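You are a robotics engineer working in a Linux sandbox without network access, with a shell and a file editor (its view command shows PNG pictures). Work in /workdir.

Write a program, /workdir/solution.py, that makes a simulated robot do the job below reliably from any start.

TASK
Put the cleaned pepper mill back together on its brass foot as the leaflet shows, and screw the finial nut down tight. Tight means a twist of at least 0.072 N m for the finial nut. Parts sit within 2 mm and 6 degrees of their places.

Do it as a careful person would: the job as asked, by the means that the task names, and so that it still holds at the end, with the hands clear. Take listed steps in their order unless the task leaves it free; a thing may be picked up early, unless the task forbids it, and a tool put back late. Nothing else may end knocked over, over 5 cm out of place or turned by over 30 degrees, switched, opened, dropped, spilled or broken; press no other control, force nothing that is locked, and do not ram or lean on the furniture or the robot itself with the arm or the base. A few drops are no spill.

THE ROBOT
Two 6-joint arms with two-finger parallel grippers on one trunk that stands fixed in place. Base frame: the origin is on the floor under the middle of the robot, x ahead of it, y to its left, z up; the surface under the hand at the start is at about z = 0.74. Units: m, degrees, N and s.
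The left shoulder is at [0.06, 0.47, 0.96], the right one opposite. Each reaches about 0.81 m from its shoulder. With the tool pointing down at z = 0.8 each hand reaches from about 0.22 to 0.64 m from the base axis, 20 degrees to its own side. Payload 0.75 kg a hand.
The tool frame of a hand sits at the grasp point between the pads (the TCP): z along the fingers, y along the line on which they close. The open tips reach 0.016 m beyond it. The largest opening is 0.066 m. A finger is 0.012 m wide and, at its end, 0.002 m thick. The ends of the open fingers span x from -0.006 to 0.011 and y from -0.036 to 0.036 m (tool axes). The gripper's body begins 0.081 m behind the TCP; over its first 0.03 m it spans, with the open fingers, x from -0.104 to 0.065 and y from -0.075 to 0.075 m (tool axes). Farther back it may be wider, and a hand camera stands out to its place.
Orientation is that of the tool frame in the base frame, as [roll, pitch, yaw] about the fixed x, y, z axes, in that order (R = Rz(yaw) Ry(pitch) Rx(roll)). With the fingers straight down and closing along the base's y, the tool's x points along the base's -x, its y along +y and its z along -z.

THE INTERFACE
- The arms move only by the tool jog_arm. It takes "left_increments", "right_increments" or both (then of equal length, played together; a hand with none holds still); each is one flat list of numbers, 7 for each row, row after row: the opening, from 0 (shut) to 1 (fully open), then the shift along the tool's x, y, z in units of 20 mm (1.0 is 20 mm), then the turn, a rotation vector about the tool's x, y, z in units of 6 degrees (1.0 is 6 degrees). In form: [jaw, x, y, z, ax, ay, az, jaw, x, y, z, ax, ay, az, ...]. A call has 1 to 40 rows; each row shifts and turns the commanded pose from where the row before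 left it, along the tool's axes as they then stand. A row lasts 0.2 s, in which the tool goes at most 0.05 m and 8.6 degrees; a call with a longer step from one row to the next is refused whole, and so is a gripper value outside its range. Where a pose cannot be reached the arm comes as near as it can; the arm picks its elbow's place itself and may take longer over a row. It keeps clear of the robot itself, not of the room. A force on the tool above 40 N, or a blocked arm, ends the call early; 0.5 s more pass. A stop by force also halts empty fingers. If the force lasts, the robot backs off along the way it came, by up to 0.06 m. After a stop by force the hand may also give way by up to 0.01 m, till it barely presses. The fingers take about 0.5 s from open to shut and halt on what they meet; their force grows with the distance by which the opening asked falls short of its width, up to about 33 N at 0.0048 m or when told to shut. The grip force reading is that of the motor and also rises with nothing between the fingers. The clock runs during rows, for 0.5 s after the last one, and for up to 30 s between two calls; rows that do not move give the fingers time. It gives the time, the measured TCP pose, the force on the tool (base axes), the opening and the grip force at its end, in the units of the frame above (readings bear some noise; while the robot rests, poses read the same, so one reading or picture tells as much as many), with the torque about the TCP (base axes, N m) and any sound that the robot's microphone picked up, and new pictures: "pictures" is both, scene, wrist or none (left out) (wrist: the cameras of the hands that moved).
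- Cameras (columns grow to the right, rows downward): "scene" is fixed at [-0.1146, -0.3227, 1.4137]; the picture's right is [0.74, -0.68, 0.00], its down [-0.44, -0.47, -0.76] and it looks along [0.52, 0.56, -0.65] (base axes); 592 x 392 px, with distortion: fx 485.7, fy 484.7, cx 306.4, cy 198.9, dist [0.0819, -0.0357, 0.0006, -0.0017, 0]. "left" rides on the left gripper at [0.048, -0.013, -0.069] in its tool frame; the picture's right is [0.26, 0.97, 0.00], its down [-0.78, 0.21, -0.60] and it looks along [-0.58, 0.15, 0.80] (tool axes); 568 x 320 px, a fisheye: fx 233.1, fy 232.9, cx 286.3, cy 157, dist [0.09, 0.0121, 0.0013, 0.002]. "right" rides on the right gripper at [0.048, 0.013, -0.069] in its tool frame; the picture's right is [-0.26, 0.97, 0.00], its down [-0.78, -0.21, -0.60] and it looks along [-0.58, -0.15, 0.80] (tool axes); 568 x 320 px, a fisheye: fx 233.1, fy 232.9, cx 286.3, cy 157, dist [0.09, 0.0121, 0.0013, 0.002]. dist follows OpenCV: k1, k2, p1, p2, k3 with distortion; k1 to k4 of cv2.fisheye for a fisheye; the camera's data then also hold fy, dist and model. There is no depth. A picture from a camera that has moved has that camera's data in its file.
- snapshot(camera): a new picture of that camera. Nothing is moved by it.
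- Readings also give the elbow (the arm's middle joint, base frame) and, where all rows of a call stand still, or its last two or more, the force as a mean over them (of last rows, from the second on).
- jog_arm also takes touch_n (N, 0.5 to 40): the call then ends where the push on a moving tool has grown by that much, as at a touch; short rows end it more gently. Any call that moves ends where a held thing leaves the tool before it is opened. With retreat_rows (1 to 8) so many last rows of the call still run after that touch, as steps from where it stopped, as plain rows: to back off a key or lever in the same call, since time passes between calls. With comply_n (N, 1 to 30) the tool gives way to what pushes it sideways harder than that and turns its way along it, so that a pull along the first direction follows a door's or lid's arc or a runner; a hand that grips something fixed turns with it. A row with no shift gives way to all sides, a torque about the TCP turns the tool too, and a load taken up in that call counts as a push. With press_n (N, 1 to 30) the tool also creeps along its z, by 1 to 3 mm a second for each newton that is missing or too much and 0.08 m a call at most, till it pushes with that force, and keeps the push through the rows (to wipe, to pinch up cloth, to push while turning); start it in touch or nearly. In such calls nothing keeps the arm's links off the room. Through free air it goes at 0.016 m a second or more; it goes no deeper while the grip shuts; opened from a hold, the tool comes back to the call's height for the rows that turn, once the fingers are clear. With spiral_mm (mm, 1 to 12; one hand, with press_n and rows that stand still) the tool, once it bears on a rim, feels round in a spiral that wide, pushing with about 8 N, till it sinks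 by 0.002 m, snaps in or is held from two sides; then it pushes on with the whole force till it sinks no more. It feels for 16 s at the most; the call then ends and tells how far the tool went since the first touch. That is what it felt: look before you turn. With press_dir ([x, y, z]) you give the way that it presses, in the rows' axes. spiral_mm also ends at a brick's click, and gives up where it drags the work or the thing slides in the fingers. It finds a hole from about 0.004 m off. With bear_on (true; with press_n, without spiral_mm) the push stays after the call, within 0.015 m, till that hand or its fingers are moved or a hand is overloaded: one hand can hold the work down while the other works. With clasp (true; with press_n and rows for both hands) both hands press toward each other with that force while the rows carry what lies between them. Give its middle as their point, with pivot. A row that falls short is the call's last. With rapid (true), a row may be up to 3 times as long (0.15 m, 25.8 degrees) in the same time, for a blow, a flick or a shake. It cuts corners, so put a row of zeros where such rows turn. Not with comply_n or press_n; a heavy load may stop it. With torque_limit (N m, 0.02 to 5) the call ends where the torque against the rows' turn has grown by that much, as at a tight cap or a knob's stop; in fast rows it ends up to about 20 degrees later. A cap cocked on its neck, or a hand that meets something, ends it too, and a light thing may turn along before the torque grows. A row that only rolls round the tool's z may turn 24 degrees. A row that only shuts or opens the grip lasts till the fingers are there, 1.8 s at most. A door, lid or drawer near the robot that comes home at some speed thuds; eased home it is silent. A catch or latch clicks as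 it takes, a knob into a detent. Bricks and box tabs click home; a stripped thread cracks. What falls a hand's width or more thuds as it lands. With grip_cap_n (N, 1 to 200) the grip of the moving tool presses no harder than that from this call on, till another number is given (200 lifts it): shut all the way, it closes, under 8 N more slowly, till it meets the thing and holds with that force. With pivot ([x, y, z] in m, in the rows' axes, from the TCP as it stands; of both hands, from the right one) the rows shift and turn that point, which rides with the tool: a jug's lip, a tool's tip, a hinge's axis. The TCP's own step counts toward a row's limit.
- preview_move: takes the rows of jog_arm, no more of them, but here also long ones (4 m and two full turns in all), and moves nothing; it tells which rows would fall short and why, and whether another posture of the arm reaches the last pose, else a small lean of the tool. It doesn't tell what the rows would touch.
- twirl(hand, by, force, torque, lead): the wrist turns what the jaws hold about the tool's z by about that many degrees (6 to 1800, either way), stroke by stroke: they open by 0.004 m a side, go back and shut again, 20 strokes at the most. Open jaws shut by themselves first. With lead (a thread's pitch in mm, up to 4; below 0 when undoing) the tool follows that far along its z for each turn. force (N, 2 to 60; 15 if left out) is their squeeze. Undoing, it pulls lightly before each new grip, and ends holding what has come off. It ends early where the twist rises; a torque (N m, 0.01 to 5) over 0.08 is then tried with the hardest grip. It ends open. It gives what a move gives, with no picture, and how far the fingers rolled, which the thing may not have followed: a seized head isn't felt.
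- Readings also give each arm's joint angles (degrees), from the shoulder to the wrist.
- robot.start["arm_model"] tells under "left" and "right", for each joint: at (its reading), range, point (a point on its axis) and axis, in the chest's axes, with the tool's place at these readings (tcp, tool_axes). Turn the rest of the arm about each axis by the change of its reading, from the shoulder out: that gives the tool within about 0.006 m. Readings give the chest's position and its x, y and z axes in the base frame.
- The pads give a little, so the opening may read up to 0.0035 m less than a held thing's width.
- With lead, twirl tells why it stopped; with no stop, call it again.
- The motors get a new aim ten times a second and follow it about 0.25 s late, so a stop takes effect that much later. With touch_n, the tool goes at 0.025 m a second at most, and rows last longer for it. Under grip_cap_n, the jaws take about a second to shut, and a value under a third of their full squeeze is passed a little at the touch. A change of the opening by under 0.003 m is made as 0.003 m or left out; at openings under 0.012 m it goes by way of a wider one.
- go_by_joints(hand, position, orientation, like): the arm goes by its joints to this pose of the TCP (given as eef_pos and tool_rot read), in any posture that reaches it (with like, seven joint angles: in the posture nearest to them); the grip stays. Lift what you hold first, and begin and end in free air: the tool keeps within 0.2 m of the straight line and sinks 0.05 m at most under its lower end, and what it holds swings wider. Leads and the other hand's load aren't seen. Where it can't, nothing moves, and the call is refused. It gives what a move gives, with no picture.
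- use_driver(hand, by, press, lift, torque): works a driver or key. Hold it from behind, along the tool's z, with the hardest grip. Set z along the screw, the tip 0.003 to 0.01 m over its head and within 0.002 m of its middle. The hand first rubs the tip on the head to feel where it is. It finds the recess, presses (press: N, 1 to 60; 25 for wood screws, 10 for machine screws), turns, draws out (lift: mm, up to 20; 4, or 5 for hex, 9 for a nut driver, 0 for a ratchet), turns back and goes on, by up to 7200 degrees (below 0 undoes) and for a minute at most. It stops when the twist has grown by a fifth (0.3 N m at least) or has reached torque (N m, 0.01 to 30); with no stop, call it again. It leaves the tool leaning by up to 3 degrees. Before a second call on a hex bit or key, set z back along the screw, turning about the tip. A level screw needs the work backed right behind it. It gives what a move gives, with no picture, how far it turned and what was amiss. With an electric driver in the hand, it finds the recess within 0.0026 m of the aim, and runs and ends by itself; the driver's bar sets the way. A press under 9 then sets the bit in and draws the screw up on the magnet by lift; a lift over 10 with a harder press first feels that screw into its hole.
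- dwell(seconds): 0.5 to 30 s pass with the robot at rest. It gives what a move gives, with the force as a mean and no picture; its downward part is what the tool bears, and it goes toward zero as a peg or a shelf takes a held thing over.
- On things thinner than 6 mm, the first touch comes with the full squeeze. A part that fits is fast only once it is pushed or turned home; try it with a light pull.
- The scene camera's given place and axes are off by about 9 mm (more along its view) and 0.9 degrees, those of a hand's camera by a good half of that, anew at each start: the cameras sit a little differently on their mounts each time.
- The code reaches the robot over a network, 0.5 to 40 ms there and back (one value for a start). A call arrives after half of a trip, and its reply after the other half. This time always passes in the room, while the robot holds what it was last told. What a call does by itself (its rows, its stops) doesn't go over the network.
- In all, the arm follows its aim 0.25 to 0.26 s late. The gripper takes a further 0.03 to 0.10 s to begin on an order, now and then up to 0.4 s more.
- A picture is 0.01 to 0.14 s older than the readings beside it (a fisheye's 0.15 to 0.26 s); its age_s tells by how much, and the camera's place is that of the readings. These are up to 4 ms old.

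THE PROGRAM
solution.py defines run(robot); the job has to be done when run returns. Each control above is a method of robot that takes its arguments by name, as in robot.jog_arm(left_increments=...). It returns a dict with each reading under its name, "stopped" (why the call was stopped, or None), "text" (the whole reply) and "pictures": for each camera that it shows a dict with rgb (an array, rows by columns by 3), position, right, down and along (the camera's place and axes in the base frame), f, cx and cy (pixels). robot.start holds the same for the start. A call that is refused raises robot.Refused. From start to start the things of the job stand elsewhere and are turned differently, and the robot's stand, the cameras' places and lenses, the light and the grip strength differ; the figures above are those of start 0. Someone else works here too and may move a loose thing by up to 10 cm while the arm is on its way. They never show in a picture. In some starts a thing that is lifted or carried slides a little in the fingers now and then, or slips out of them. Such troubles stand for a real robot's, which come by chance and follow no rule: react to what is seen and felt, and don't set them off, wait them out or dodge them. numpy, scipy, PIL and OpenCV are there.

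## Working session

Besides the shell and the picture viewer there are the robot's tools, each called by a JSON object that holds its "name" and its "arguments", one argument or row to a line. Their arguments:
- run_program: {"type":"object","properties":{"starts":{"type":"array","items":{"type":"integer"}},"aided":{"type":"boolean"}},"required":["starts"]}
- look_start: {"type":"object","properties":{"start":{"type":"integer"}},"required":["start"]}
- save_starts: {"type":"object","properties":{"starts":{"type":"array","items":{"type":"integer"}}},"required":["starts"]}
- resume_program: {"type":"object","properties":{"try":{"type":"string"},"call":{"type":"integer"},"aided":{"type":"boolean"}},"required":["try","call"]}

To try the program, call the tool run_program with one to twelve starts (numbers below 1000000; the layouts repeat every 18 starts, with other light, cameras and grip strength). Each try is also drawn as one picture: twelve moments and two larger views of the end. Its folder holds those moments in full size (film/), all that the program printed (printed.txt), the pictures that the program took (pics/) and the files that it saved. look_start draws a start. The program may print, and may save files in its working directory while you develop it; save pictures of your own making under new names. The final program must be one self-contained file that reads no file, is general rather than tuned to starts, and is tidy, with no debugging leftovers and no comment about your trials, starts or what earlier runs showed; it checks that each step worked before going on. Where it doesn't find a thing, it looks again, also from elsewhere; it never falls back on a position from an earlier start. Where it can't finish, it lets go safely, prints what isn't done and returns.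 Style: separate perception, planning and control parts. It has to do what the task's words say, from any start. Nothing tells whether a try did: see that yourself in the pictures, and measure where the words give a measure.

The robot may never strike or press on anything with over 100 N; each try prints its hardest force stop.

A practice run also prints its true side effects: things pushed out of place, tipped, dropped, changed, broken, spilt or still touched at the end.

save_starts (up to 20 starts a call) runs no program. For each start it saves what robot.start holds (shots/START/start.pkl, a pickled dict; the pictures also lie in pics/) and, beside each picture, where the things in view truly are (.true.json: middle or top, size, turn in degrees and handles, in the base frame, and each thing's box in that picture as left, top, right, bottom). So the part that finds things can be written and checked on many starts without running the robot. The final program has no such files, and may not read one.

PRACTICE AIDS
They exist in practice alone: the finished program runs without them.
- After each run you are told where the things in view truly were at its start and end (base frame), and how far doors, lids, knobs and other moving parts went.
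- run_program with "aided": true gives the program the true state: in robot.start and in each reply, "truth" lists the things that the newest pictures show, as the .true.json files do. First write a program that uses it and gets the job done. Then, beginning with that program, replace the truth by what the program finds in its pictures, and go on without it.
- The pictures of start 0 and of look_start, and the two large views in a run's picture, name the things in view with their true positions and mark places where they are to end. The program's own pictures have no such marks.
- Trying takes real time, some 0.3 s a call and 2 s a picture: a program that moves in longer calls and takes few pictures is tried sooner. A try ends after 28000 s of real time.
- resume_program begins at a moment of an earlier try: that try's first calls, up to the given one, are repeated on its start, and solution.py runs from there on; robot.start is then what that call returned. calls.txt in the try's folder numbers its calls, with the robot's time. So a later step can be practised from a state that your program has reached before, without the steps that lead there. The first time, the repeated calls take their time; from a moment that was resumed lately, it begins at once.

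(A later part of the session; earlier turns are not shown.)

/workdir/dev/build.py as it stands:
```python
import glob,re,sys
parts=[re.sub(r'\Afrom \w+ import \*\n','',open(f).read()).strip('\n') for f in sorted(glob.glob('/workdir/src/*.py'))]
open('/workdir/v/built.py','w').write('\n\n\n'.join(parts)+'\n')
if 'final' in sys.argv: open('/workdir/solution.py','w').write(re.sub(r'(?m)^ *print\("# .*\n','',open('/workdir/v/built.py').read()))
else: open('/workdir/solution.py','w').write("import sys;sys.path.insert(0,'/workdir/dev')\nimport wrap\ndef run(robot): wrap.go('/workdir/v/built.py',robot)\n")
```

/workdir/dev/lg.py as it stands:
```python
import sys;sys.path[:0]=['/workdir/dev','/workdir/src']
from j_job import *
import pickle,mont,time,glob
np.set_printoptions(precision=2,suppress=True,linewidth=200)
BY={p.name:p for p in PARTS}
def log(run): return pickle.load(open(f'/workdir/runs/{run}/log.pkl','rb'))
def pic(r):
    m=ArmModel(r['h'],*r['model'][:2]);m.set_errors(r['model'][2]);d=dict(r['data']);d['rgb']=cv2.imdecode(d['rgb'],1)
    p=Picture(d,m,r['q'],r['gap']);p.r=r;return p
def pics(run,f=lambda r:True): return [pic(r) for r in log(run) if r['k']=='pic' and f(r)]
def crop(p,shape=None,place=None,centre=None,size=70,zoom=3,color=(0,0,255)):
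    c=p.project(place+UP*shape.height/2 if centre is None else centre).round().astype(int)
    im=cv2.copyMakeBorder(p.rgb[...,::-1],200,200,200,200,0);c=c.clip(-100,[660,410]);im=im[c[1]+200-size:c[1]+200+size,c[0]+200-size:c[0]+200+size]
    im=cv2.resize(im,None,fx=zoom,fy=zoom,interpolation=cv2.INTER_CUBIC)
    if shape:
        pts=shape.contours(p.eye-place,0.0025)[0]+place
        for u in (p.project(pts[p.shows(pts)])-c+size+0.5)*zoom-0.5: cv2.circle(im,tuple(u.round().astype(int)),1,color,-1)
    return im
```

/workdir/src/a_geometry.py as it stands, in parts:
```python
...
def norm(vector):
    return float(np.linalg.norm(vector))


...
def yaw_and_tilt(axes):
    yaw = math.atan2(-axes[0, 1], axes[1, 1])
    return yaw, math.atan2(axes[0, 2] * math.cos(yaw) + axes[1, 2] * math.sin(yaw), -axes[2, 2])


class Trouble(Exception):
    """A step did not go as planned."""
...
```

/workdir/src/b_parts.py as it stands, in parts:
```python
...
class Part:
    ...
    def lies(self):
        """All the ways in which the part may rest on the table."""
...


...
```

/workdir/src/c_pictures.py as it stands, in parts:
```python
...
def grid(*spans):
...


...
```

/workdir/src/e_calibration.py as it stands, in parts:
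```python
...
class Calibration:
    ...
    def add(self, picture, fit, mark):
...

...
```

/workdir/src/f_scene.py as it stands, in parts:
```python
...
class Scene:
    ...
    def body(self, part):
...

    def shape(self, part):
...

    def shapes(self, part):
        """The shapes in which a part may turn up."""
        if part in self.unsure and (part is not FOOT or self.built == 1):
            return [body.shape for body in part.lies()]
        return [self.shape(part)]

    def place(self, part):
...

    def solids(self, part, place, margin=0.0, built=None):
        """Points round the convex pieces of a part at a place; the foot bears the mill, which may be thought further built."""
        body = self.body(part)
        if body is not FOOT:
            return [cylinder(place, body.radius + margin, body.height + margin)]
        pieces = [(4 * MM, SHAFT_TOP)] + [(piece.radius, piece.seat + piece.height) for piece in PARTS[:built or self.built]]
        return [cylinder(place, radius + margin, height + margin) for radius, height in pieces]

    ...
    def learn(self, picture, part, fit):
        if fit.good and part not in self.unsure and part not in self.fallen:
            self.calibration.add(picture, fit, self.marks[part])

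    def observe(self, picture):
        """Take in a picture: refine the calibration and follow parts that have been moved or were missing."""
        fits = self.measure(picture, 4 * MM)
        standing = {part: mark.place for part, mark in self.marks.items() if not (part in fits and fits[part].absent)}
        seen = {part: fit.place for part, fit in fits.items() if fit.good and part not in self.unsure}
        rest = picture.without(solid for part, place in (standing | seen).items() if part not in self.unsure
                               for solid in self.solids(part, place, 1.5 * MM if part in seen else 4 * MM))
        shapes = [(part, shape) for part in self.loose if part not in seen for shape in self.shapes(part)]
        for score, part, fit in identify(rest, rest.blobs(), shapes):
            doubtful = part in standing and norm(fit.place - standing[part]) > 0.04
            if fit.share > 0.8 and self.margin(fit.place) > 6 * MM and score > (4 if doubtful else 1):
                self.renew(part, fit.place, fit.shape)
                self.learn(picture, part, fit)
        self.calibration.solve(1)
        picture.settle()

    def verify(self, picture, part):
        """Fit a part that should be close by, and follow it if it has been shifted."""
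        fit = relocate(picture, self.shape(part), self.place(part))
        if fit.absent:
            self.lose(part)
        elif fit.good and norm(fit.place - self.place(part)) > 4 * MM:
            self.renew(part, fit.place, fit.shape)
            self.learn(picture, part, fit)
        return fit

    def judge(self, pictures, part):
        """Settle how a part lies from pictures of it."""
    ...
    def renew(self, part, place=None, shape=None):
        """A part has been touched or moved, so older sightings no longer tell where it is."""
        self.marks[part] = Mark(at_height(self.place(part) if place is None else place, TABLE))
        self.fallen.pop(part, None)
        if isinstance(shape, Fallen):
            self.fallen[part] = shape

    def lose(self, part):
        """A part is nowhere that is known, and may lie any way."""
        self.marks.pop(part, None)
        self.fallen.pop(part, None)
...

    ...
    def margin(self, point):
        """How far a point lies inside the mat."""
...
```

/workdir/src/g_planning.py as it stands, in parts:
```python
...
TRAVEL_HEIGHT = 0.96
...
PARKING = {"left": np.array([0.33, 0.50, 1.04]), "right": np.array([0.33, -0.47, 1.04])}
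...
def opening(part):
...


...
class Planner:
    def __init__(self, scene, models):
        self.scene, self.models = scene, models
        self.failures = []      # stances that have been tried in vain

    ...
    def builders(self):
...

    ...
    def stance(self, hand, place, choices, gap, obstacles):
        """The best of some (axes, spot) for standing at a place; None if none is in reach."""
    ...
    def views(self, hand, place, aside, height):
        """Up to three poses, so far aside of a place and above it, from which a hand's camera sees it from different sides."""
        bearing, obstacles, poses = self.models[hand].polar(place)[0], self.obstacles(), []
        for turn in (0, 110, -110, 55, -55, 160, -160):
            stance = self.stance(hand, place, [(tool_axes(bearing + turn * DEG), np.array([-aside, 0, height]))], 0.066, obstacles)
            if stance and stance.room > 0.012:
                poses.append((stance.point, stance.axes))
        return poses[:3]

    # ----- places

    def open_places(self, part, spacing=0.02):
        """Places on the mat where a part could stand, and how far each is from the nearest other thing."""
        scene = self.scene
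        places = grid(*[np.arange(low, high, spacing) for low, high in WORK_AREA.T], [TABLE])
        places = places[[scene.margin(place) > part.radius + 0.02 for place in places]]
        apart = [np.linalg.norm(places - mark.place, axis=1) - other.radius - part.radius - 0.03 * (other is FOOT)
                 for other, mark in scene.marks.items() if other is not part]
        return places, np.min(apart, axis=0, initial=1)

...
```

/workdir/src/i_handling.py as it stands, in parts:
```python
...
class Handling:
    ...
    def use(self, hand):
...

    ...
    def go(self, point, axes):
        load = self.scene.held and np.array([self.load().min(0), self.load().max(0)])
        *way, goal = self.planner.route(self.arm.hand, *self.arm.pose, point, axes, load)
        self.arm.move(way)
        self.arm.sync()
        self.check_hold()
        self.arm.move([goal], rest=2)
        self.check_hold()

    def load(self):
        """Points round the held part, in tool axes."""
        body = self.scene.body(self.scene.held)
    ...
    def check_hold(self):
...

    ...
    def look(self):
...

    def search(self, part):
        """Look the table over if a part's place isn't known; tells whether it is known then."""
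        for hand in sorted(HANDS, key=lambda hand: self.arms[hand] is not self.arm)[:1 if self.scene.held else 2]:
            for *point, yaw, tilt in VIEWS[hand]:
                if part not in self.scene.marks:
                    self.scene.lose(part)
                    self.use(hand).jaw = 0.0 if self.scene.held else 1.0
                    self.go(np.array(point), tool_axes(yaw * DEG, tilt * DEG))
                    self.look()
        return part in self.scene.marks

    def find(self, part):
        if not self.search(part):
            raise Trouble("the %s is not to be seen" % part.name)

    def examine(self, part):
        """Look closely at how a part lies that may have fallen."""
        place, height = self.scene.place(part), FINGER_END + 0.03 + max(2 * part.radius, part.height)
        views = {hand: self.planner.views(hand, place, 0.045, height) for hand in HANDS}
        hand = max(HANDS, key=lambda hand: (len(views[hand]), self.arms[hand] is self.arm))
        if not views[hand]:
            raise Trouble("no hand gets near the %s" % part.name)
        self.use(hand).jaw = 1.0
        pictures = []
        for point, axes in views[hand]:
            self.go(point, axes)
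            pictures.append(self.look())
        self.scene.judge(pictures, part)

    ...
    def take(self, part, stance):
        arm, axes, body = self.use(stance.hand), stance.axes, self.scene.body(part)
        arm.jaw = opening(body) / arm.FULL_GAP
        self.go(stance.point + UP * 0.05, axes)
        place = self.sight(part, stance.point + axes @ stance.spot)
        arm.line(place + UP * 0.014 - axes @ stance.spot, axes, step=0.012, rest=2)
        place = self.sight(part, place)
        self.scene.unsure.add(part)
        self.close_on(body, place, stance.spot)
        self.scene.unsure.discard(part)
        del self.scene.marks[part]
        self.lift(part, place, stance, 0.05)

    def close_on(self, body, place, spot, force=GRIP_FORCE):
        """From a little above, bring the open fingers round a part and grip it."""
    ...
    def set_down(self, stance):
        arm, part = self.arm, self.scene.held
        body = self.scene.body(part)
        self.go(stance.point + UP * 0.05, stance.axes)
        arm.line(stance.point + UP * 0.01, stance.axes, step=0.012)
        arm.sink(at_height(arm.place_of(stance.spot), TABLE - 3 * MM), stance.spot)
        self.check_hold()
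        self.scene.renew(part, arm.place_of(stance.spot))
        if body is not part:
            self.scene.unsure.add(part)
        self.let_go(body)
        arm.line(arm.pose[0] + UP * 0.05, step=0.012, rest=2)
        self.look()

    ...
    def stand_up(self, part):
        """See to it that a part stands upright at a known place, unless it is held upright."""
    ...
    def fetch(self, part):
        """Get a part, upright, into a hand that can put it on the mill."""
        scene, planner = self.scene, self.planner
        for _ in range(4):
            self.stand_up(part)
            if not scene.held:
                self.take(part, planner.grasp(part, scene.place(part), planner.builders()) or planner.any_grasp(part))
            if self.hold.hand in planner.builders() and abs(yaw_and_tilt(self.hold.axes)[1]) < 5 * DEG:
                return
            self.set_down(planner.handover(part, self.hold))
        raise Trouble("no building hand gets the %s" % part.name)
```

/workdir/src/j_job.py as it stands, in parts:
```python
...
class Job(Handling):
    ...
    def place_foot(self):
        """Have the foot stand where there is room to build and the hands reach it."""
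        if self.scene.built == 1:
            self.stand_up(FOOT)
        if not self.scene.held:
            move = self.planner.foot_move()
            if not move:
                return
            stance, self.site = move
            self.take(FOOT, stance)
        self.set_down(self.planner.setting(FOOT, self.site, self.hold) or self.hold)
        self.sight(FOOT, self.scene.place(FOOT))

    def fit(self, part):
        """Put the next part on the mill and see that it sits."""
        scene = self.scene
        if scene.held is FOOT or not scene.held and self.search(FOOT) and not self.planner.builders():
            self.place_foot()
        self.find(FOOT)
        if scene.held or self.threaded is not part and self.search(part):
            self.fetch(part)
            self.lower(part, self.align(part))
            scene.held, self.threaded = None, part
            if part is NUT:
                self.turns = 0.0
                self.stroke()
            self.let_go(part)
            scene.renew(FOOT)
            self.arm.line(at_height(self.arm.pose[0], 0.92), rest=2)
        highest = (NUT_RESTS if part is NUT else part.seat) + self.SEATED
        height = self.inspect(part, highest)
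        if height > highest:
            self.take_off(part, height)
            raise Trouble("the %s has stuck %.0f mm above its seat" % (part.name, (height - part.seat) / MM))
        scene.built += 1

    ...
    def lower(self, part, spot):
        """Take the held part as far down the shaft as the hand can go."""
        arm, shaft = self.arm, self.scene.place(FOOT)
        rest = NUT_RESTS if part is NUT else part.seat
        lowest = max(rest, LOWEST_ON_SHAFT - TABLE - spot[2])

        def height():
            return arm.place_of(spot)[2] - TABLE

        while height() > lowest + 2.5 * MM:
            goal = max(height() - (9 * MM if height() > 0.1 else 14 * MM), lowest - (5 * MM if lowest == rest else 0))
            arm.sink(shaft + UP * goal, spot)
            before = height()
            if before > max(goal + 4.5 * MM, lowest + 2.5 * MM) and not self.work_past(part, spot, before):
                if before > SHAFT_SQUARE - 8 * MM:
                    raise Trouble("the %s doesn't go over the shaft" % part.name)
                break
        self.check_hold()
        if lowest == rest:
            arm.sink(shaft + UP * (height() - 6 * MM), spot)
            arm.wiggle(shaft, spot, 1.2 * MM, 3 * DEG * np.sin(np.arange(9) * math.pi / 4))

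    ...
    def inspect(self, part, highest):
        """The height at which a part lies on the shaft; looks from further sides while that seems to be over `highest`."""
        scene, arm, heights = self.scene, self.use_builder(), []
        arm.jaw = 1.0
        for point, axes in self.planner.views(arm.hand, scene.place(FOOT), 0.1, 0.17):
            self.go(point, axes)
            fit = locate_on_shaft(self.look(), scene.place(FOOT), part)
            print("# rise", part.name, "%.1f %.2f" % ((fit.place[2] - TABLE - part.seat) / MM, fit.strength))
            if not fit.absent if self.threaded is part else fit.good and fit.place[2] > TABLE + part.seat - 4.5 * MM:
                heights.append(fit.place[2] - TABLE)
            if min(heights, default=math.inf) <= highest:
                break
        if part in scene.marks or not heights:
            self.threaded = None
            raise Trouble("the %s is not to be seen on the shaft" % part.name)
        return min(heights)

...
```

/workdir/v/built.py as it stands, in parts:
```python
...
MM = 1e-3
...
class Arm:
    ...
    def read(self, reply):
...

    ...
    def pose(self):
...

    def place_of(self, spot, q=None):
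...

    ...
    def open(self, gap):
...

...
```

View /workdir/v/a.png

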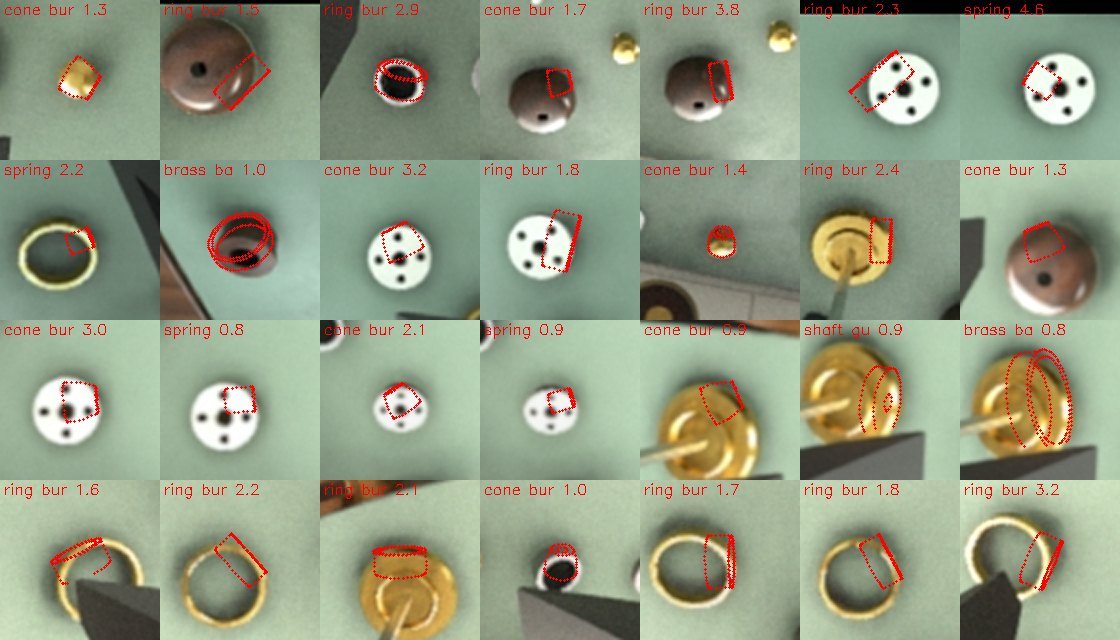

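```bash
cd /workdir/dev; python - <<'E'
s=open('../src/f_scene.py').read()
s=s.replace('''        if part in self.unsure and (part is not FOOT or self.built == 1):
            return [body.shape for body in part.lies()]
        return [self.shape(part)]
''','''        return [body.shape for body in part.lies()] if part in self.unsure else [self.shape(part)]
''')
s=s.replace("score > (4 if doubtful else 1)","score > (4 if doubtful else 0.5)")
s=s.replace('''        if fit.absent:
            self.lose(part)
        elif fit.good''','''        if fit.absent:
            del self.marks[part]
        elif fit.good''')
s=s.replace('''        self.fallen.pop(part, None)
        self.unsure.add(part)
''','''        self.fallen.pop(part, None)
        self.doubt(part)

    def doubt(self, part):
        if part is not FOOT or self.built == 1 and self.held in (None, FOOT):
            self.unsure.add(part)
''')
s=s.replace('''        if isinstance(shape, Fallen):
            self.fallen[part] = shape
''','''        if isinstance(shape, Fallen):
            self.fallen[part] = shape
''')
open('../src/f_scene.py','w').write(s)

s=open('../src/i_handling.py').read()
a=s.index("    def search(self, part):");b=s.index("    def find(self, part):")
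s=s[:a]+'''    def search(self, part):
        """Look the mat over, outward from the hand, if a part's place isn't known; tells whether it is known then."""
        scene = self.scene
        if part not in scene.marks:
            scene.lose(part)
            height = TRAVEL_HEIGHT - TABLE if scene.held or FOOT not in scene.marks else 0.11
            for place in self.planner.lookouts(self.arm.pose[0] if self.arm else PARKING["left"]):
                hands = [self.arm.hand] if scene.held else HANDS
                if self.view(hands, place, 0.02, height, 1) and part in scene.marks:
                    break
        return part in scene.marks

    def view(self, hands, place, aside, height, count):
        """Pictures of a place from up to `count` sides, by the hand that gets most of them."""
        views = {hand: self.planner.views(hand, place, aside, height)[:count] for hand in hands}
        hand = max(hands, key=lambda hand: (len(views[hand]), self.arms[hand] is self.arm))
        pictures = []
        for point, axes in views[hand]:
            self.use(hand).jaw = 0.0 if self.scene.held else 1.0
            self.go(point, axes)
            pictures.append(self.look())
        return pictures

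'''+s[b:]
a=s.index("        place, height = self.scene.place(part), FINGER_END + 0.03");b=s.index("        self.scene.judge(pictures, part)")
s=s[:a]+'''        height = FINGER_END + 0.03 + (SHAFT_TOP if part is FOOT else max(2 * part.radius, part.height))
        pictures = self.view(HANDS, self.scene.place(part), 0.045, height, 3)
        if not pictures:
            raise Trouble("no hand gets near the %s" % part.name)
'''+s[b:]
s=s.replace('''        arm.jaw = opening(body) / arm.FULL_GAP
        self.go(stance.point + UP * 0.05, axes)
''','''        arm.jaw = opening(body) / arm.FULL_GAP
        self.planner.failures.append(stance)
        self.go(stance.point + UP * 0.05, axes)
''')
s=s.replace('''        self.scene.unsure.add(part)
        self.close_on(body, place, stance.spot)
        self.scene.unsure.discard(part)
''','''        self.scene.doubt(part)
        self.close_on(body, place, stance.spot)
        self.planner.failures.pop()
        self.scene.unsure.discard(part)
''')
s=s.replace('''        body = self.scene.body(part)
        self.go(stance.point + UP * 0.05, stance.axes)
''','''        body = self.scene.body(part)
        self.planner.failures.append(stance)
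        self.go(stance.point + UP * 0.05, stance.axes)
''')
s=s.replace('''        self.check_hold()
        self.scene.renew(part, arm.place_of(stance.spot))
        if body is not part:
            self.scene.unsure.add(part)
''','''        self.check_hold()
        self.planner.failures.pop()
        self.scene.renew(part, arm.place_of(stance.spot))
        if body is not part:
            self.scene.doubt(part)
''')
s=s.replace("abs(yaw_and_tilt(self.hold.axes)[1]) < 5 * DEG:\n                return","abs(yaw_and_tilt(self.hold.axes)[1]) < 5 * DEG and part not in scene.unsure:\n                return")
open('../src/i_handling.py','w').write(s)

s=open('../src/g_planning.py').read()
s=s.replace('''        """Up to three poses, so far aside''','''        """Poses, so far aside''').replace("        return poses[:3]\n","        return poses\n")
s=s.replace('''    def open_places(self, part''','''    def lookouts(self, near):
        """Places spread over the mat, the nearest first."""
        places = grid(*[np.arange(low + 0.06, high, 0.1) for low, high in WORK_AREA.T], [TABLE])
        return sorted((place for place in places if self.scene.margin(place) > 0), key=lambda place: norm(place - near))

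    def open_places(self, part''')
s=s.replace("        self.failures = []      # stances that have been tried in vain","        self.failures = []      # stances that have been tried and not carried through")
open('../src/g_planning.py','w').write(s)

s=open('../src/j_job.py').read()
s=s.replace('''        if scene.held is FOOT or not scene.held and self.search(FOOT) and not self.planner.builders():
            self.place_foot()
        self.find(FOOT)
''','''        if scene.held is not FOOT:
            self.find(FOOT)
        if scene.held is FOOT or not scene.held and not (scene.stands(FOOT) and self.planner.builders()):
            self.place_foot()
''')
s=s.replace('''        if self.scene.built == 1:
            self.stand_up(FOOT)
''','''        self.stand_up(FOOT)
''')
s=s.replace('''                    raise Trouble("the %s doesn't go over''','''                    self.scene.doubt(part)
                    raise Trouble("the %s doesn't go over''')
s=s.replace("scene.place(FOOT), 0.1, 0.17):","scene.place(FOOT), 0.1, 0.17)[:3]:")
open('../src/j_job.py','w').write(s)
s=open('../src/f_scene.py').read()
s=s.replace('''    def solids(self''','''    def stands(self, part):
        """Whether a part is known to be upright."""
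        return part not in self.unsure and part not in self.fallen

    def solids(self''').replace("if fit.good and part not in self.unsure and part not in self.fallen:","if fit.good and self.stands(part):")
open('../src/f_scene.py','w').write(s)
s=open('../src/i_handling.py').read()
s=s.replace('''            if self.hold.hand in planner.builders() and abs(yaw_and_tilt(self.hold.axes)[1]) < 5 * DEG and part not in scene.unsure:
''','''            if scene.stands(part) and self.hold.hand in planner.builders() and abs(yaw_and_tilt(self.hold.axes)[1]) < 5 * DEG:
''')
open('../src/i_handling.py','w').write(s)
E
sed -n 1,110p ../src/f_scene.py
```

```text
from e_calibration import *
# =====================================================================
# Perception: the scene
# =====================================================================

class Scene:
    """What is known of the table: the mat, the leaflet, the loose parts and the mill as far as it is built."""

    CELL = 5 * MM
    LEAFLET_WIDTH, LEAFLET_HEIGHT, LEAFLET_LEAN = 0.42, 0.265, 0.4

    def __init__(self, models):
        self.calibration = Calibration(models)
        self.marks = {}             # of the parts that stand on the mat; the foot's is the mill's
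        self.built = 1              # how many parts sit in their places
        self.held = None
        self.fallen = {}            # how the parts lie that aren't upright
        self.unsure = set()         # parts that may have fallen and haven't been looked at closely since

    def body(self, part):
        return self.fallen.get(part, part)

    def shape(self, part):
        return mill_shape(self.built) if self.body(part) is FOOT else self.body(part).shape

    def shapes(self, part):
        """The shapes in which a part may turn up."""
        return [body.shape for body in part.lies()] if part in self.unsure else [self.shape(part)]

    def place(self, part):
        return self.marks[part].place

    def stands(self, part):
        """Whether a part is known to be upright."""
        return part not in self.unsure and part not in self.fallen

    def solids(self, part, place, margin=0.0, built=None):
        """Points round the convex pieces of a part at a place; the foot bears the mill, which may be thought further built."""
        body = self.body(part)
        if body is not FOOT:
            return [cylinder(place, body.radius + margin, body.height + margin)]
        pieces = [(4 * MM, SHAFT_TOP)] + [(piece.radius, piece.seat + piece.height) for piece in PARTS[:built or self.built]]
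        return [cylinder(place, radius + margin, height + margin) for radius, height in pieces]

    @property
    def loose(self):
        return [part for part in [FOOT] + PARTS[self.built:] if part is not self.held]

    def first_sight(self, pictures):
        """Name the parts and calibrate the arms from pictures of the whole table."""
        shapes = [(part, part.shape) for part in PARTS]
        finds = [(picture, *match) for picture in pictures for match in identify(picture, picture.blobs(), shapes)]
        while finds:
            groups = [[other for other in finds if other[2] is part and norm(other[3].place - fit.place) < 0.04]
                      for _, _, part, fit in finds]
            group = max(groups, key=lambda group: sum(find[1] for find in group))
            part, mark = group[0][2], Mark(np.median([find[3].place for find in group], axis=0))
            self.marks[part] = mark
            for picture, _, _, fit in group:
                self.calibration.add(picture, fit, mark)
            finds = [find for find in finds if find[2] is not part and norm(find[3].place - mark.place) > part.radius]
        for tolerance in (12, 4, 2):
            self.calibration.solve(3, tolerance)
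        for reach in (6 * MM, 3 * MM):
            self.calibration.sightings.clear()
            for picture in pictures:
                picture.settle()
                self.measure(picture, reach)
            self.calibration.solve()
        self.map_table(pictures)

    def measure(self, picture, reach):
        """Fit the parts that should be in a picture; the good fits serve the calibration."""
        fits = {part: locate(picture, self.shape(part), mark.place, reach) for part, mark in self.marks.items()
                if picture.pixel_size(mark.place) < 2 * MM}
        for part, fit in fits.items():
            self.learn(picture, part, fit)
        return fits

    def learn(self, picture, part, fit):
        if fit.good and self.stands(part):
            self.calibration.add(picture, fit, self.marks[part])

    def observe(self, picture):
        """Take in a picture: refine the calibration and follow parts that have been moved or were missing."""
        fits = self.measure(picture, 4 * MM)
        standing = {part: mark.place for part, mark in self.marks.items() if not (part in fits and fits[part].absent)}
        seen = {part: fit.place for part, fit in fits.items() if fit.good and part not in self.unsure}
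        rest = picture.without(solid for part, place in (standing | seen).items() if part not in self.unsure
                               for solid in self.solids(part, place, 1.5 * MM if part in seen else 4 * MM))
        shapes = [(part, shape) for part in self.loose if part not in seen for shape in self.shapes(part)]
        for score, part, fit in identify(rest, rest.blobs(), shapes):
            doubtful = part in standing and norm(fit.place - standing[part]) > 0.04
            if fit.share > 0.8 and self.margin(fit.place) > 6 * MM and score > (4 if doubtful else 0.5):
                self.renew(part, fit.place, fit.shape)
                self.learn(picture, part, fit)
        self.calibration.solve(1)
        picture.settle()

    def verify(self, picture, part):
        """Fit a part that should be close by, and follow it if it has been shifted."""
        fit = relocate(picture, self.shape(part), self.place(part))
        if fit.absent:
            del self.marks[part]
        elif fit.good and norm(fit.place - self.place(part)) > 4 * MM:
            self.renew(part, fit.place, fit.shape)
            self.learn(picture, part, fit)
        return fit

    def judge(self, pictures, part):
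```

```bash
cd /workdir; python - <<'E'
s=open('src/f_scene.py').read()
s=s.replace("self.solids(part, place, 1.5 * MM if part in seen else 4 * MM))","self.solids(part, place, 1.5 * MM if part in seen else 4 * MM, self.built + 1))")
s=s.replace("doubtful = part in standing and norm(fit.place - standing[part]) > 0.04","doubtful = part in standing and (part not in self.unsure or norm(fit.place - standing[part]) > 0.04)")
open('src/f_scene.py','w').write(s)
E
python dev/build.py; cp -r src bak/src_029
```

```text
(no output)
```

{"name": "run_program", "arguments": {
  "starts": [28,6],
  "aided": true
}}

```text
start 28: the program ran to its end; ended at 270 s after 188 calls; force stops 0; side effects: none; picture: runs/029_start28/film.png
truly, at the start (base frame, m): mill foot middle [0.294, -0.085, 0.807], turned -21.0 degrees; cone burr middle [0.356, 0.029, 0.749], turned 101.0 degrees; ring burr middle [0.465, 0.098, 0.747], turned 130.0 degrees; spring middle [0.319, 0.003, 0.748], turned -96.0 degrees; shaft guide middle [0.46, 0.182, 0.744], turned -124.0 degrees; tall barrel middle [0.511, 0.278, 0.764], turned 8.0 degrees; brass band middle [0.467, -0.121, 0.746], turned 9.0 degrees; short barrel middle [0.531, -0.034, 0.754], turned 166.0 degrees; drive plate middle [0.311, 0.107, 0.746], turned -93.0 degrees; mill head middle [0.434, 0.383, 0.756], turned -130.0 degrees; finial nut middle [0.46, 0.028, 0.75], turned -168.0 degrees; pepper mill leaflet middle [0.684, 0.137, 0.873], turned -90.0 degrees; blue napkin middle [0.4, -0.411, 0.759], its own corners [[0.316, -0.413, 0.75], [0.394, -0.519, 0.742], [0.442, -0.312, 0.76], [0.37, -0.293, 0.743]], 21% lying open
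truly, at the end (base frame, m): mill foot middle [0.29, 0.221, 0.807], turned -8.0 degrees; cone burr middle [0.327, 0.08, 0.75], turned -92.0 degrees; ring burr middle [0.465, 0.098, 0.747], turned 130.0 degrees; spring middle [0.319, 0.003, 0.748], turned -96.0 degrees; shaft guide middle [0.46, 0.182, 0.744], turned -124.0 degrees; tall barrel middle [0.511, 0.278, 0.764], turned 8.0 degrees; brass band middle [0.467, -0.121, 0.746], turned 9.0 degrees; short barrel middle [0.531, -0.034, 0.754], turned 166.0 degrees; drive plate middle [0.311, 0.107, 0.746], turned -93.0 degrees; mill head middle [0.434, 0.383, 0.756], turned -130.0 degrees; finial nut middle [0.46, 0.028, 0.75], turned -168.0 degrees; blue napkin middle [0.4, -0.411, 0.759], its own corners [[0.316, -0.413, 0.75], [0.394, -0.519, 0.742], [0.442, -0.312, 0.76], [0.37, -0.293, 0.743]], 21% lying open
141 Trying again, since the cone burr doesn't go over the shaft.
  ! 202 fit/align ['heard: thud', 'stopped in row 6 (left hand): the held thing left the tool; the commanded pose is now the measured one']
202 Trying again, since the left arm stopped: stopped in row 6 (left hand): the held thing left the tool; the commanded pose is now the measured one.
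235 Trying again, since no hand can get at the cone burr as it lies.
243 Trying again, since no hand can get at the cone burr as it lies.
247 Trying again, since no hand can get at the cone burr as it lies.
251 Trying again, since no hand can get at the cone burr as it lies.
254 Trying again, since no hand can get at the cone burr as it lies.
270 Giving up, since no hand can get at the cone burr as it lies. Not done: fit the cone burr, fit the ring burr, fit the spring, fit the shaft guide, fit the tall barrel, fit the brass band, fit the short barrel, fit the drive plate, fit the mill head, fit the finial nut, tighten the nut.
calls 188

start 6: the program ran to its end; ended at 957 s after 641 calls; force stops 0; side effects: none; picture: runs/029_start6/film.png
truly, at the start (base frame, m): mill foot middle [0.349, -0.084, 0.807], turned -136.0 degrees; cone burr middle [0.37, 0.352, 0.749], turned -124.0 degrees; ring burr middle [0.258, -0.079, 0.747], turned -57.0 degrees; spring middle [0.471, 0.005, 0.748], turned -127.0 degrees; shaft guide middle [0.558, -0.172, 0.744], turned 101.0 degrees; tall barrel middle [0.295, 0.32, 0.764], turned 92.0 degrees; brass band middle [0.345, -0.191, 0.746], turned 60.0 degrees; short barrel middle [0.342, 0.057, 0.754], turned -90.0 degrees; drive plate middle [0.445, 0.074, 0.746], turned -62.0 degrees; mill head middle [0.248, 0.191, 0.756], turned 179.0 degrees; finial nut middle [0.4, 0.246, 0.75], turned -111.0 degrees; pepper mill leaflet middle [0.626, 0.086, 0.873], turned -91.0 degrees; blue napkin middle [0.35, -0.461, 0.759], its own corners [[0.266, -0.464, 0.75], [0.344, -0.569, 0.742], [0.392, -0.362, 0.76], [0.319, -0.343, 0.743]], 21% lying open
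truly, at the end (base frame, m): mill foot middle [0.239, 0.026, 0.807], turned -148.0 degrees; tall barrel middle [0.239, 0.026, 0.776], turned 89.0 degrees; brass band middle [0.239, 0.027, 0.8], turned 0.0 degrees; short barrel middle [0.239, 0.027, 0.815], turned -112.0 degrees; mill head middle [0.239, 0.026, 0.847], turned 66.0 degrees; finial nut middle [0.239, 0.026, 0.873], turned -51.0 degrees; blue napkin middle [0.35, -0.461, 0.759], its own corners [[0.266, -0.464, 0.75], [0.344, -0.569, 0.742], [0.392, -0.362, 0.76], [0.319, -0.343, 0.743]], 21% lying open
  ! 572 fit/align ['heard: thud', 'stopped in row 4 (left hand): the held thing left the tool; the commanded pose is now the measured one']
572 Trying again, since the left arm stopped: stopped in row 4 (left hand): the held thing left the tool; the commanded pose is now the measured one.
  ! 917 tighten/stroke/roll ['stopped in row 23 (left hand): the torque grew by the amount asked; the commanded pose is now the measured one']
  ! 934 tighten/stroke/roll ['stopped in row 4 (left hand): the torque grew by the amount asked; the commanded pose is now the measured one']
  ! 937 tighten/stroke/roll ['stopped in row 3 (left hand): the torque grew by the amount asked; the commanded pose is now the measured one']
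957 The mill is together and its nut is tight.
calls 641
```

```bash
cd /workdir/dev; cat ../runs/029_start28/trace.txt | head -12 | cut -c1-150; python - <<'E'
from lg import *
L=log('029_start28');ims=[]
for r in L:
    if 100<r['t']<143:
        if r['k']=='move':
            pl=r['pose'][0]+r['pose'][1]@r['spot'];print(r['w'][-26:],'%.0f'%r['t'],'gap %.1f'%(r['gap']*1e3),(pl*1e3).round(1),'%.0f'%np.degrees(r['q'][5]))
        else:
            t=r['truth'];print('PIC',r['w'],(r['marks']['mill foot']*1e3).round(1),[(k,t[k]['centre'],t[k]['tilt']) for k in ('cone burr','mill foot') if k in t])
            ims.append(pic(r).rgb[40:300,130:440,::-1])
ims=ims[-4:]
cv2.imwrite('../v/a.png',cv2.resize(np.hstack(ims),None,fx=1,fy=1))
E
```

```text
57 # take mill foot left yaw -67 tilt 10 room 50 at [30. -8.]
76 # set_down left yaw -47 tilt 10 room 49 at [29. 22.]
88 # take cone burr left yaw 19 tilt 0 room 20 at [36.  3.]
104 # align cone burr
141 Trying again, since the cone burr doesn't go over the shaft.
145 # set_down left yaw -49 tilt 0 room 20 at [27.  4.]
157 # examine cone burr
182 # take cone burr left yaw -49 tilt 0 room 20 at [27.  4.]
200 # align cone burr
202 Trying again, since the left arm stopped: stopped in row 6 (left hand): the held thing left the tool; the commanded pose is now the measured one.
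206 # examine cone burr
235 Trying again, since no hand can get at the cone burr as it lies.
t/fetch/take/close_on/grip 102 gap 21.3 [342.8  28.5 649.5] 78
PIC fit/fetch/take/lift [289.6 222.  740. ] [('cone burr', [0.356, 0.029, 0.748], 0), ('mill foot', [0.29, 0.219, 0.807], 0)]
fit/fetch/take/lift/line 104 gap 21.3 [354.4  30.7 790.2] 78
fit/align 108 gap 21.3 [295.6 213.1 940.6] 3
fit/align 110 gap 21.3 [297.6 213.5 894.3] 3
PIC fit/align/sight/look [289.6 222.  740. ] [('cone burr', [0.3, 0.211, 0.903], 0), ('mill foot', [0.29, 0.219, 0.807], 0)]
fit/align/line 111 gap 21.3 [290.4 221.1 889.9] 3
PIC fit/align [289.7 221.9 740. ] [('cone burr', [0.293, 0.219, 0.899], 1), ('mill foot', [0.29, 0.219, 0.807], 0)]
fit/align/trim 112 gap 21.3 [288.7 222.9 890.7] 3
fit/align/sink 113 gap 21.3 [289.2 222.6 880. ] 3
fit/align/trim 114 gap 21.3 [288.8 222.5 879. ] 3
fit/align/trim 115 gap 21.3 [289.9 221.8 878.8] 3
fit/lower/sink 116 gap 21.3 [290.3 222.6 870.3] 3
fit/lower/sink 118 gap 21.3 [289.4 222.5 861.8] 3
fit/lower/sink 119 gap 21.3 [290.5 220.  859.2] 3
fit/lower/work_past/wiggle 122 gap 21.3 [289.1 221.3 857.8] 25
fit/lower/work_past/wiggle 126 gap 21.3 [289.1 221.5 856.9] 47
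fit/lower/work_past/wiggle 130 gap 21.3 [290.1 222.5 856.3] 22
fit/lower/sink 131 gap 21.3 [291.2 220.7 853. ] 22
fit/lower/work_past/wiggle 134 gap 21.3 [290.6 222.  851.3] 22
fit/lower/work_past/wiggle 138 gap 21.3 [290.6 222.  851.1] 22
fit/lower/work_past/wiggle 141 gap 21.3 [290.5 221.9 850.9] 22
recover/relax 142 gap 21.3 [290.6 221.9 851.1] 22
```

View /workdir/v/a.png

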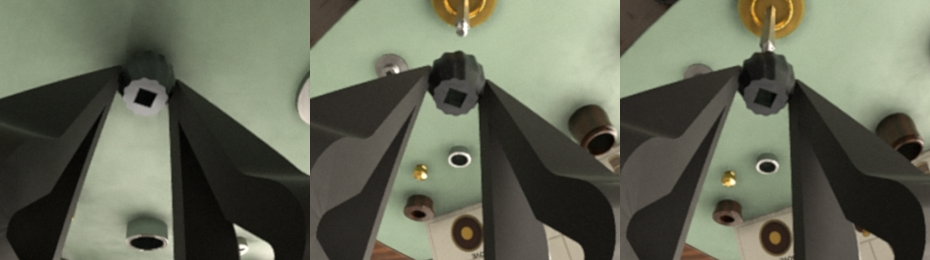

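```bash
cd /workdir; ls; wc -l src/*; ls dev bak
```

```text
bak
dev
pics
runs
shots
solution.py
src
start0
v
      0 src/__pycache__
    154 src/a_geometry.py
    144 src/b_parts.py
    191 src/c_pictures.py
    156 src/d_measure.py
     80 src/e_calibration.py
    158 src/f_scene.py
    318 src/g_planning.py
    188 src/h_arm.py
    240 src/i_handling.py
    237 src/j_job.py
   1866 total
bak:
solution_025.py
src_020
src_021
src_023
src_025
src_029

dev:
__pycache__
a1.py
a2.py
a3.py
a4.py
a5.py
a6.py
a7.py
a8.py
a9.py
b1.py
b2.py
build.py
c1.py
c2.py
c3.py
c4.py
c5.py
c6.py
c7.py
c8.py
c9.py
cam.py
d1.py
d2.py
d3.py
d4.py
d5.py
d6.py
d7.py
d8.py
d9.py
dry.py
e1.py
e2.py
e3.py
e4.py
e5.py
e_arm.py
ex.py
ex2.py
exp.py
lg.py
lib0.py
lib1.py
mont.py
plot.py
r1.py
r2.py
r3.py
res.py
shapes0.py
survey0.py
sv.py
t1.py
t2.py
t3.py
t4.py
t5.py
t6.py
t7.py
t8.py
t9.py
u1.py
u2.py
u3.py
u4.py
u5.py
u6.py
u7.py
u8.py
u9.py
w1.py
w2.py
w3.py
w4.py
w5.py
w6.py
w7.py
w8.py
w9.py
wrap.py
x1.py
x2.py
y1.py
y2.py
y3.py
y4.py
y5.py
y6.py
y7.py
y8.py
y9.py
z1.py
z2.py
z3.pywc: src/__pycache__: Is a directory
```

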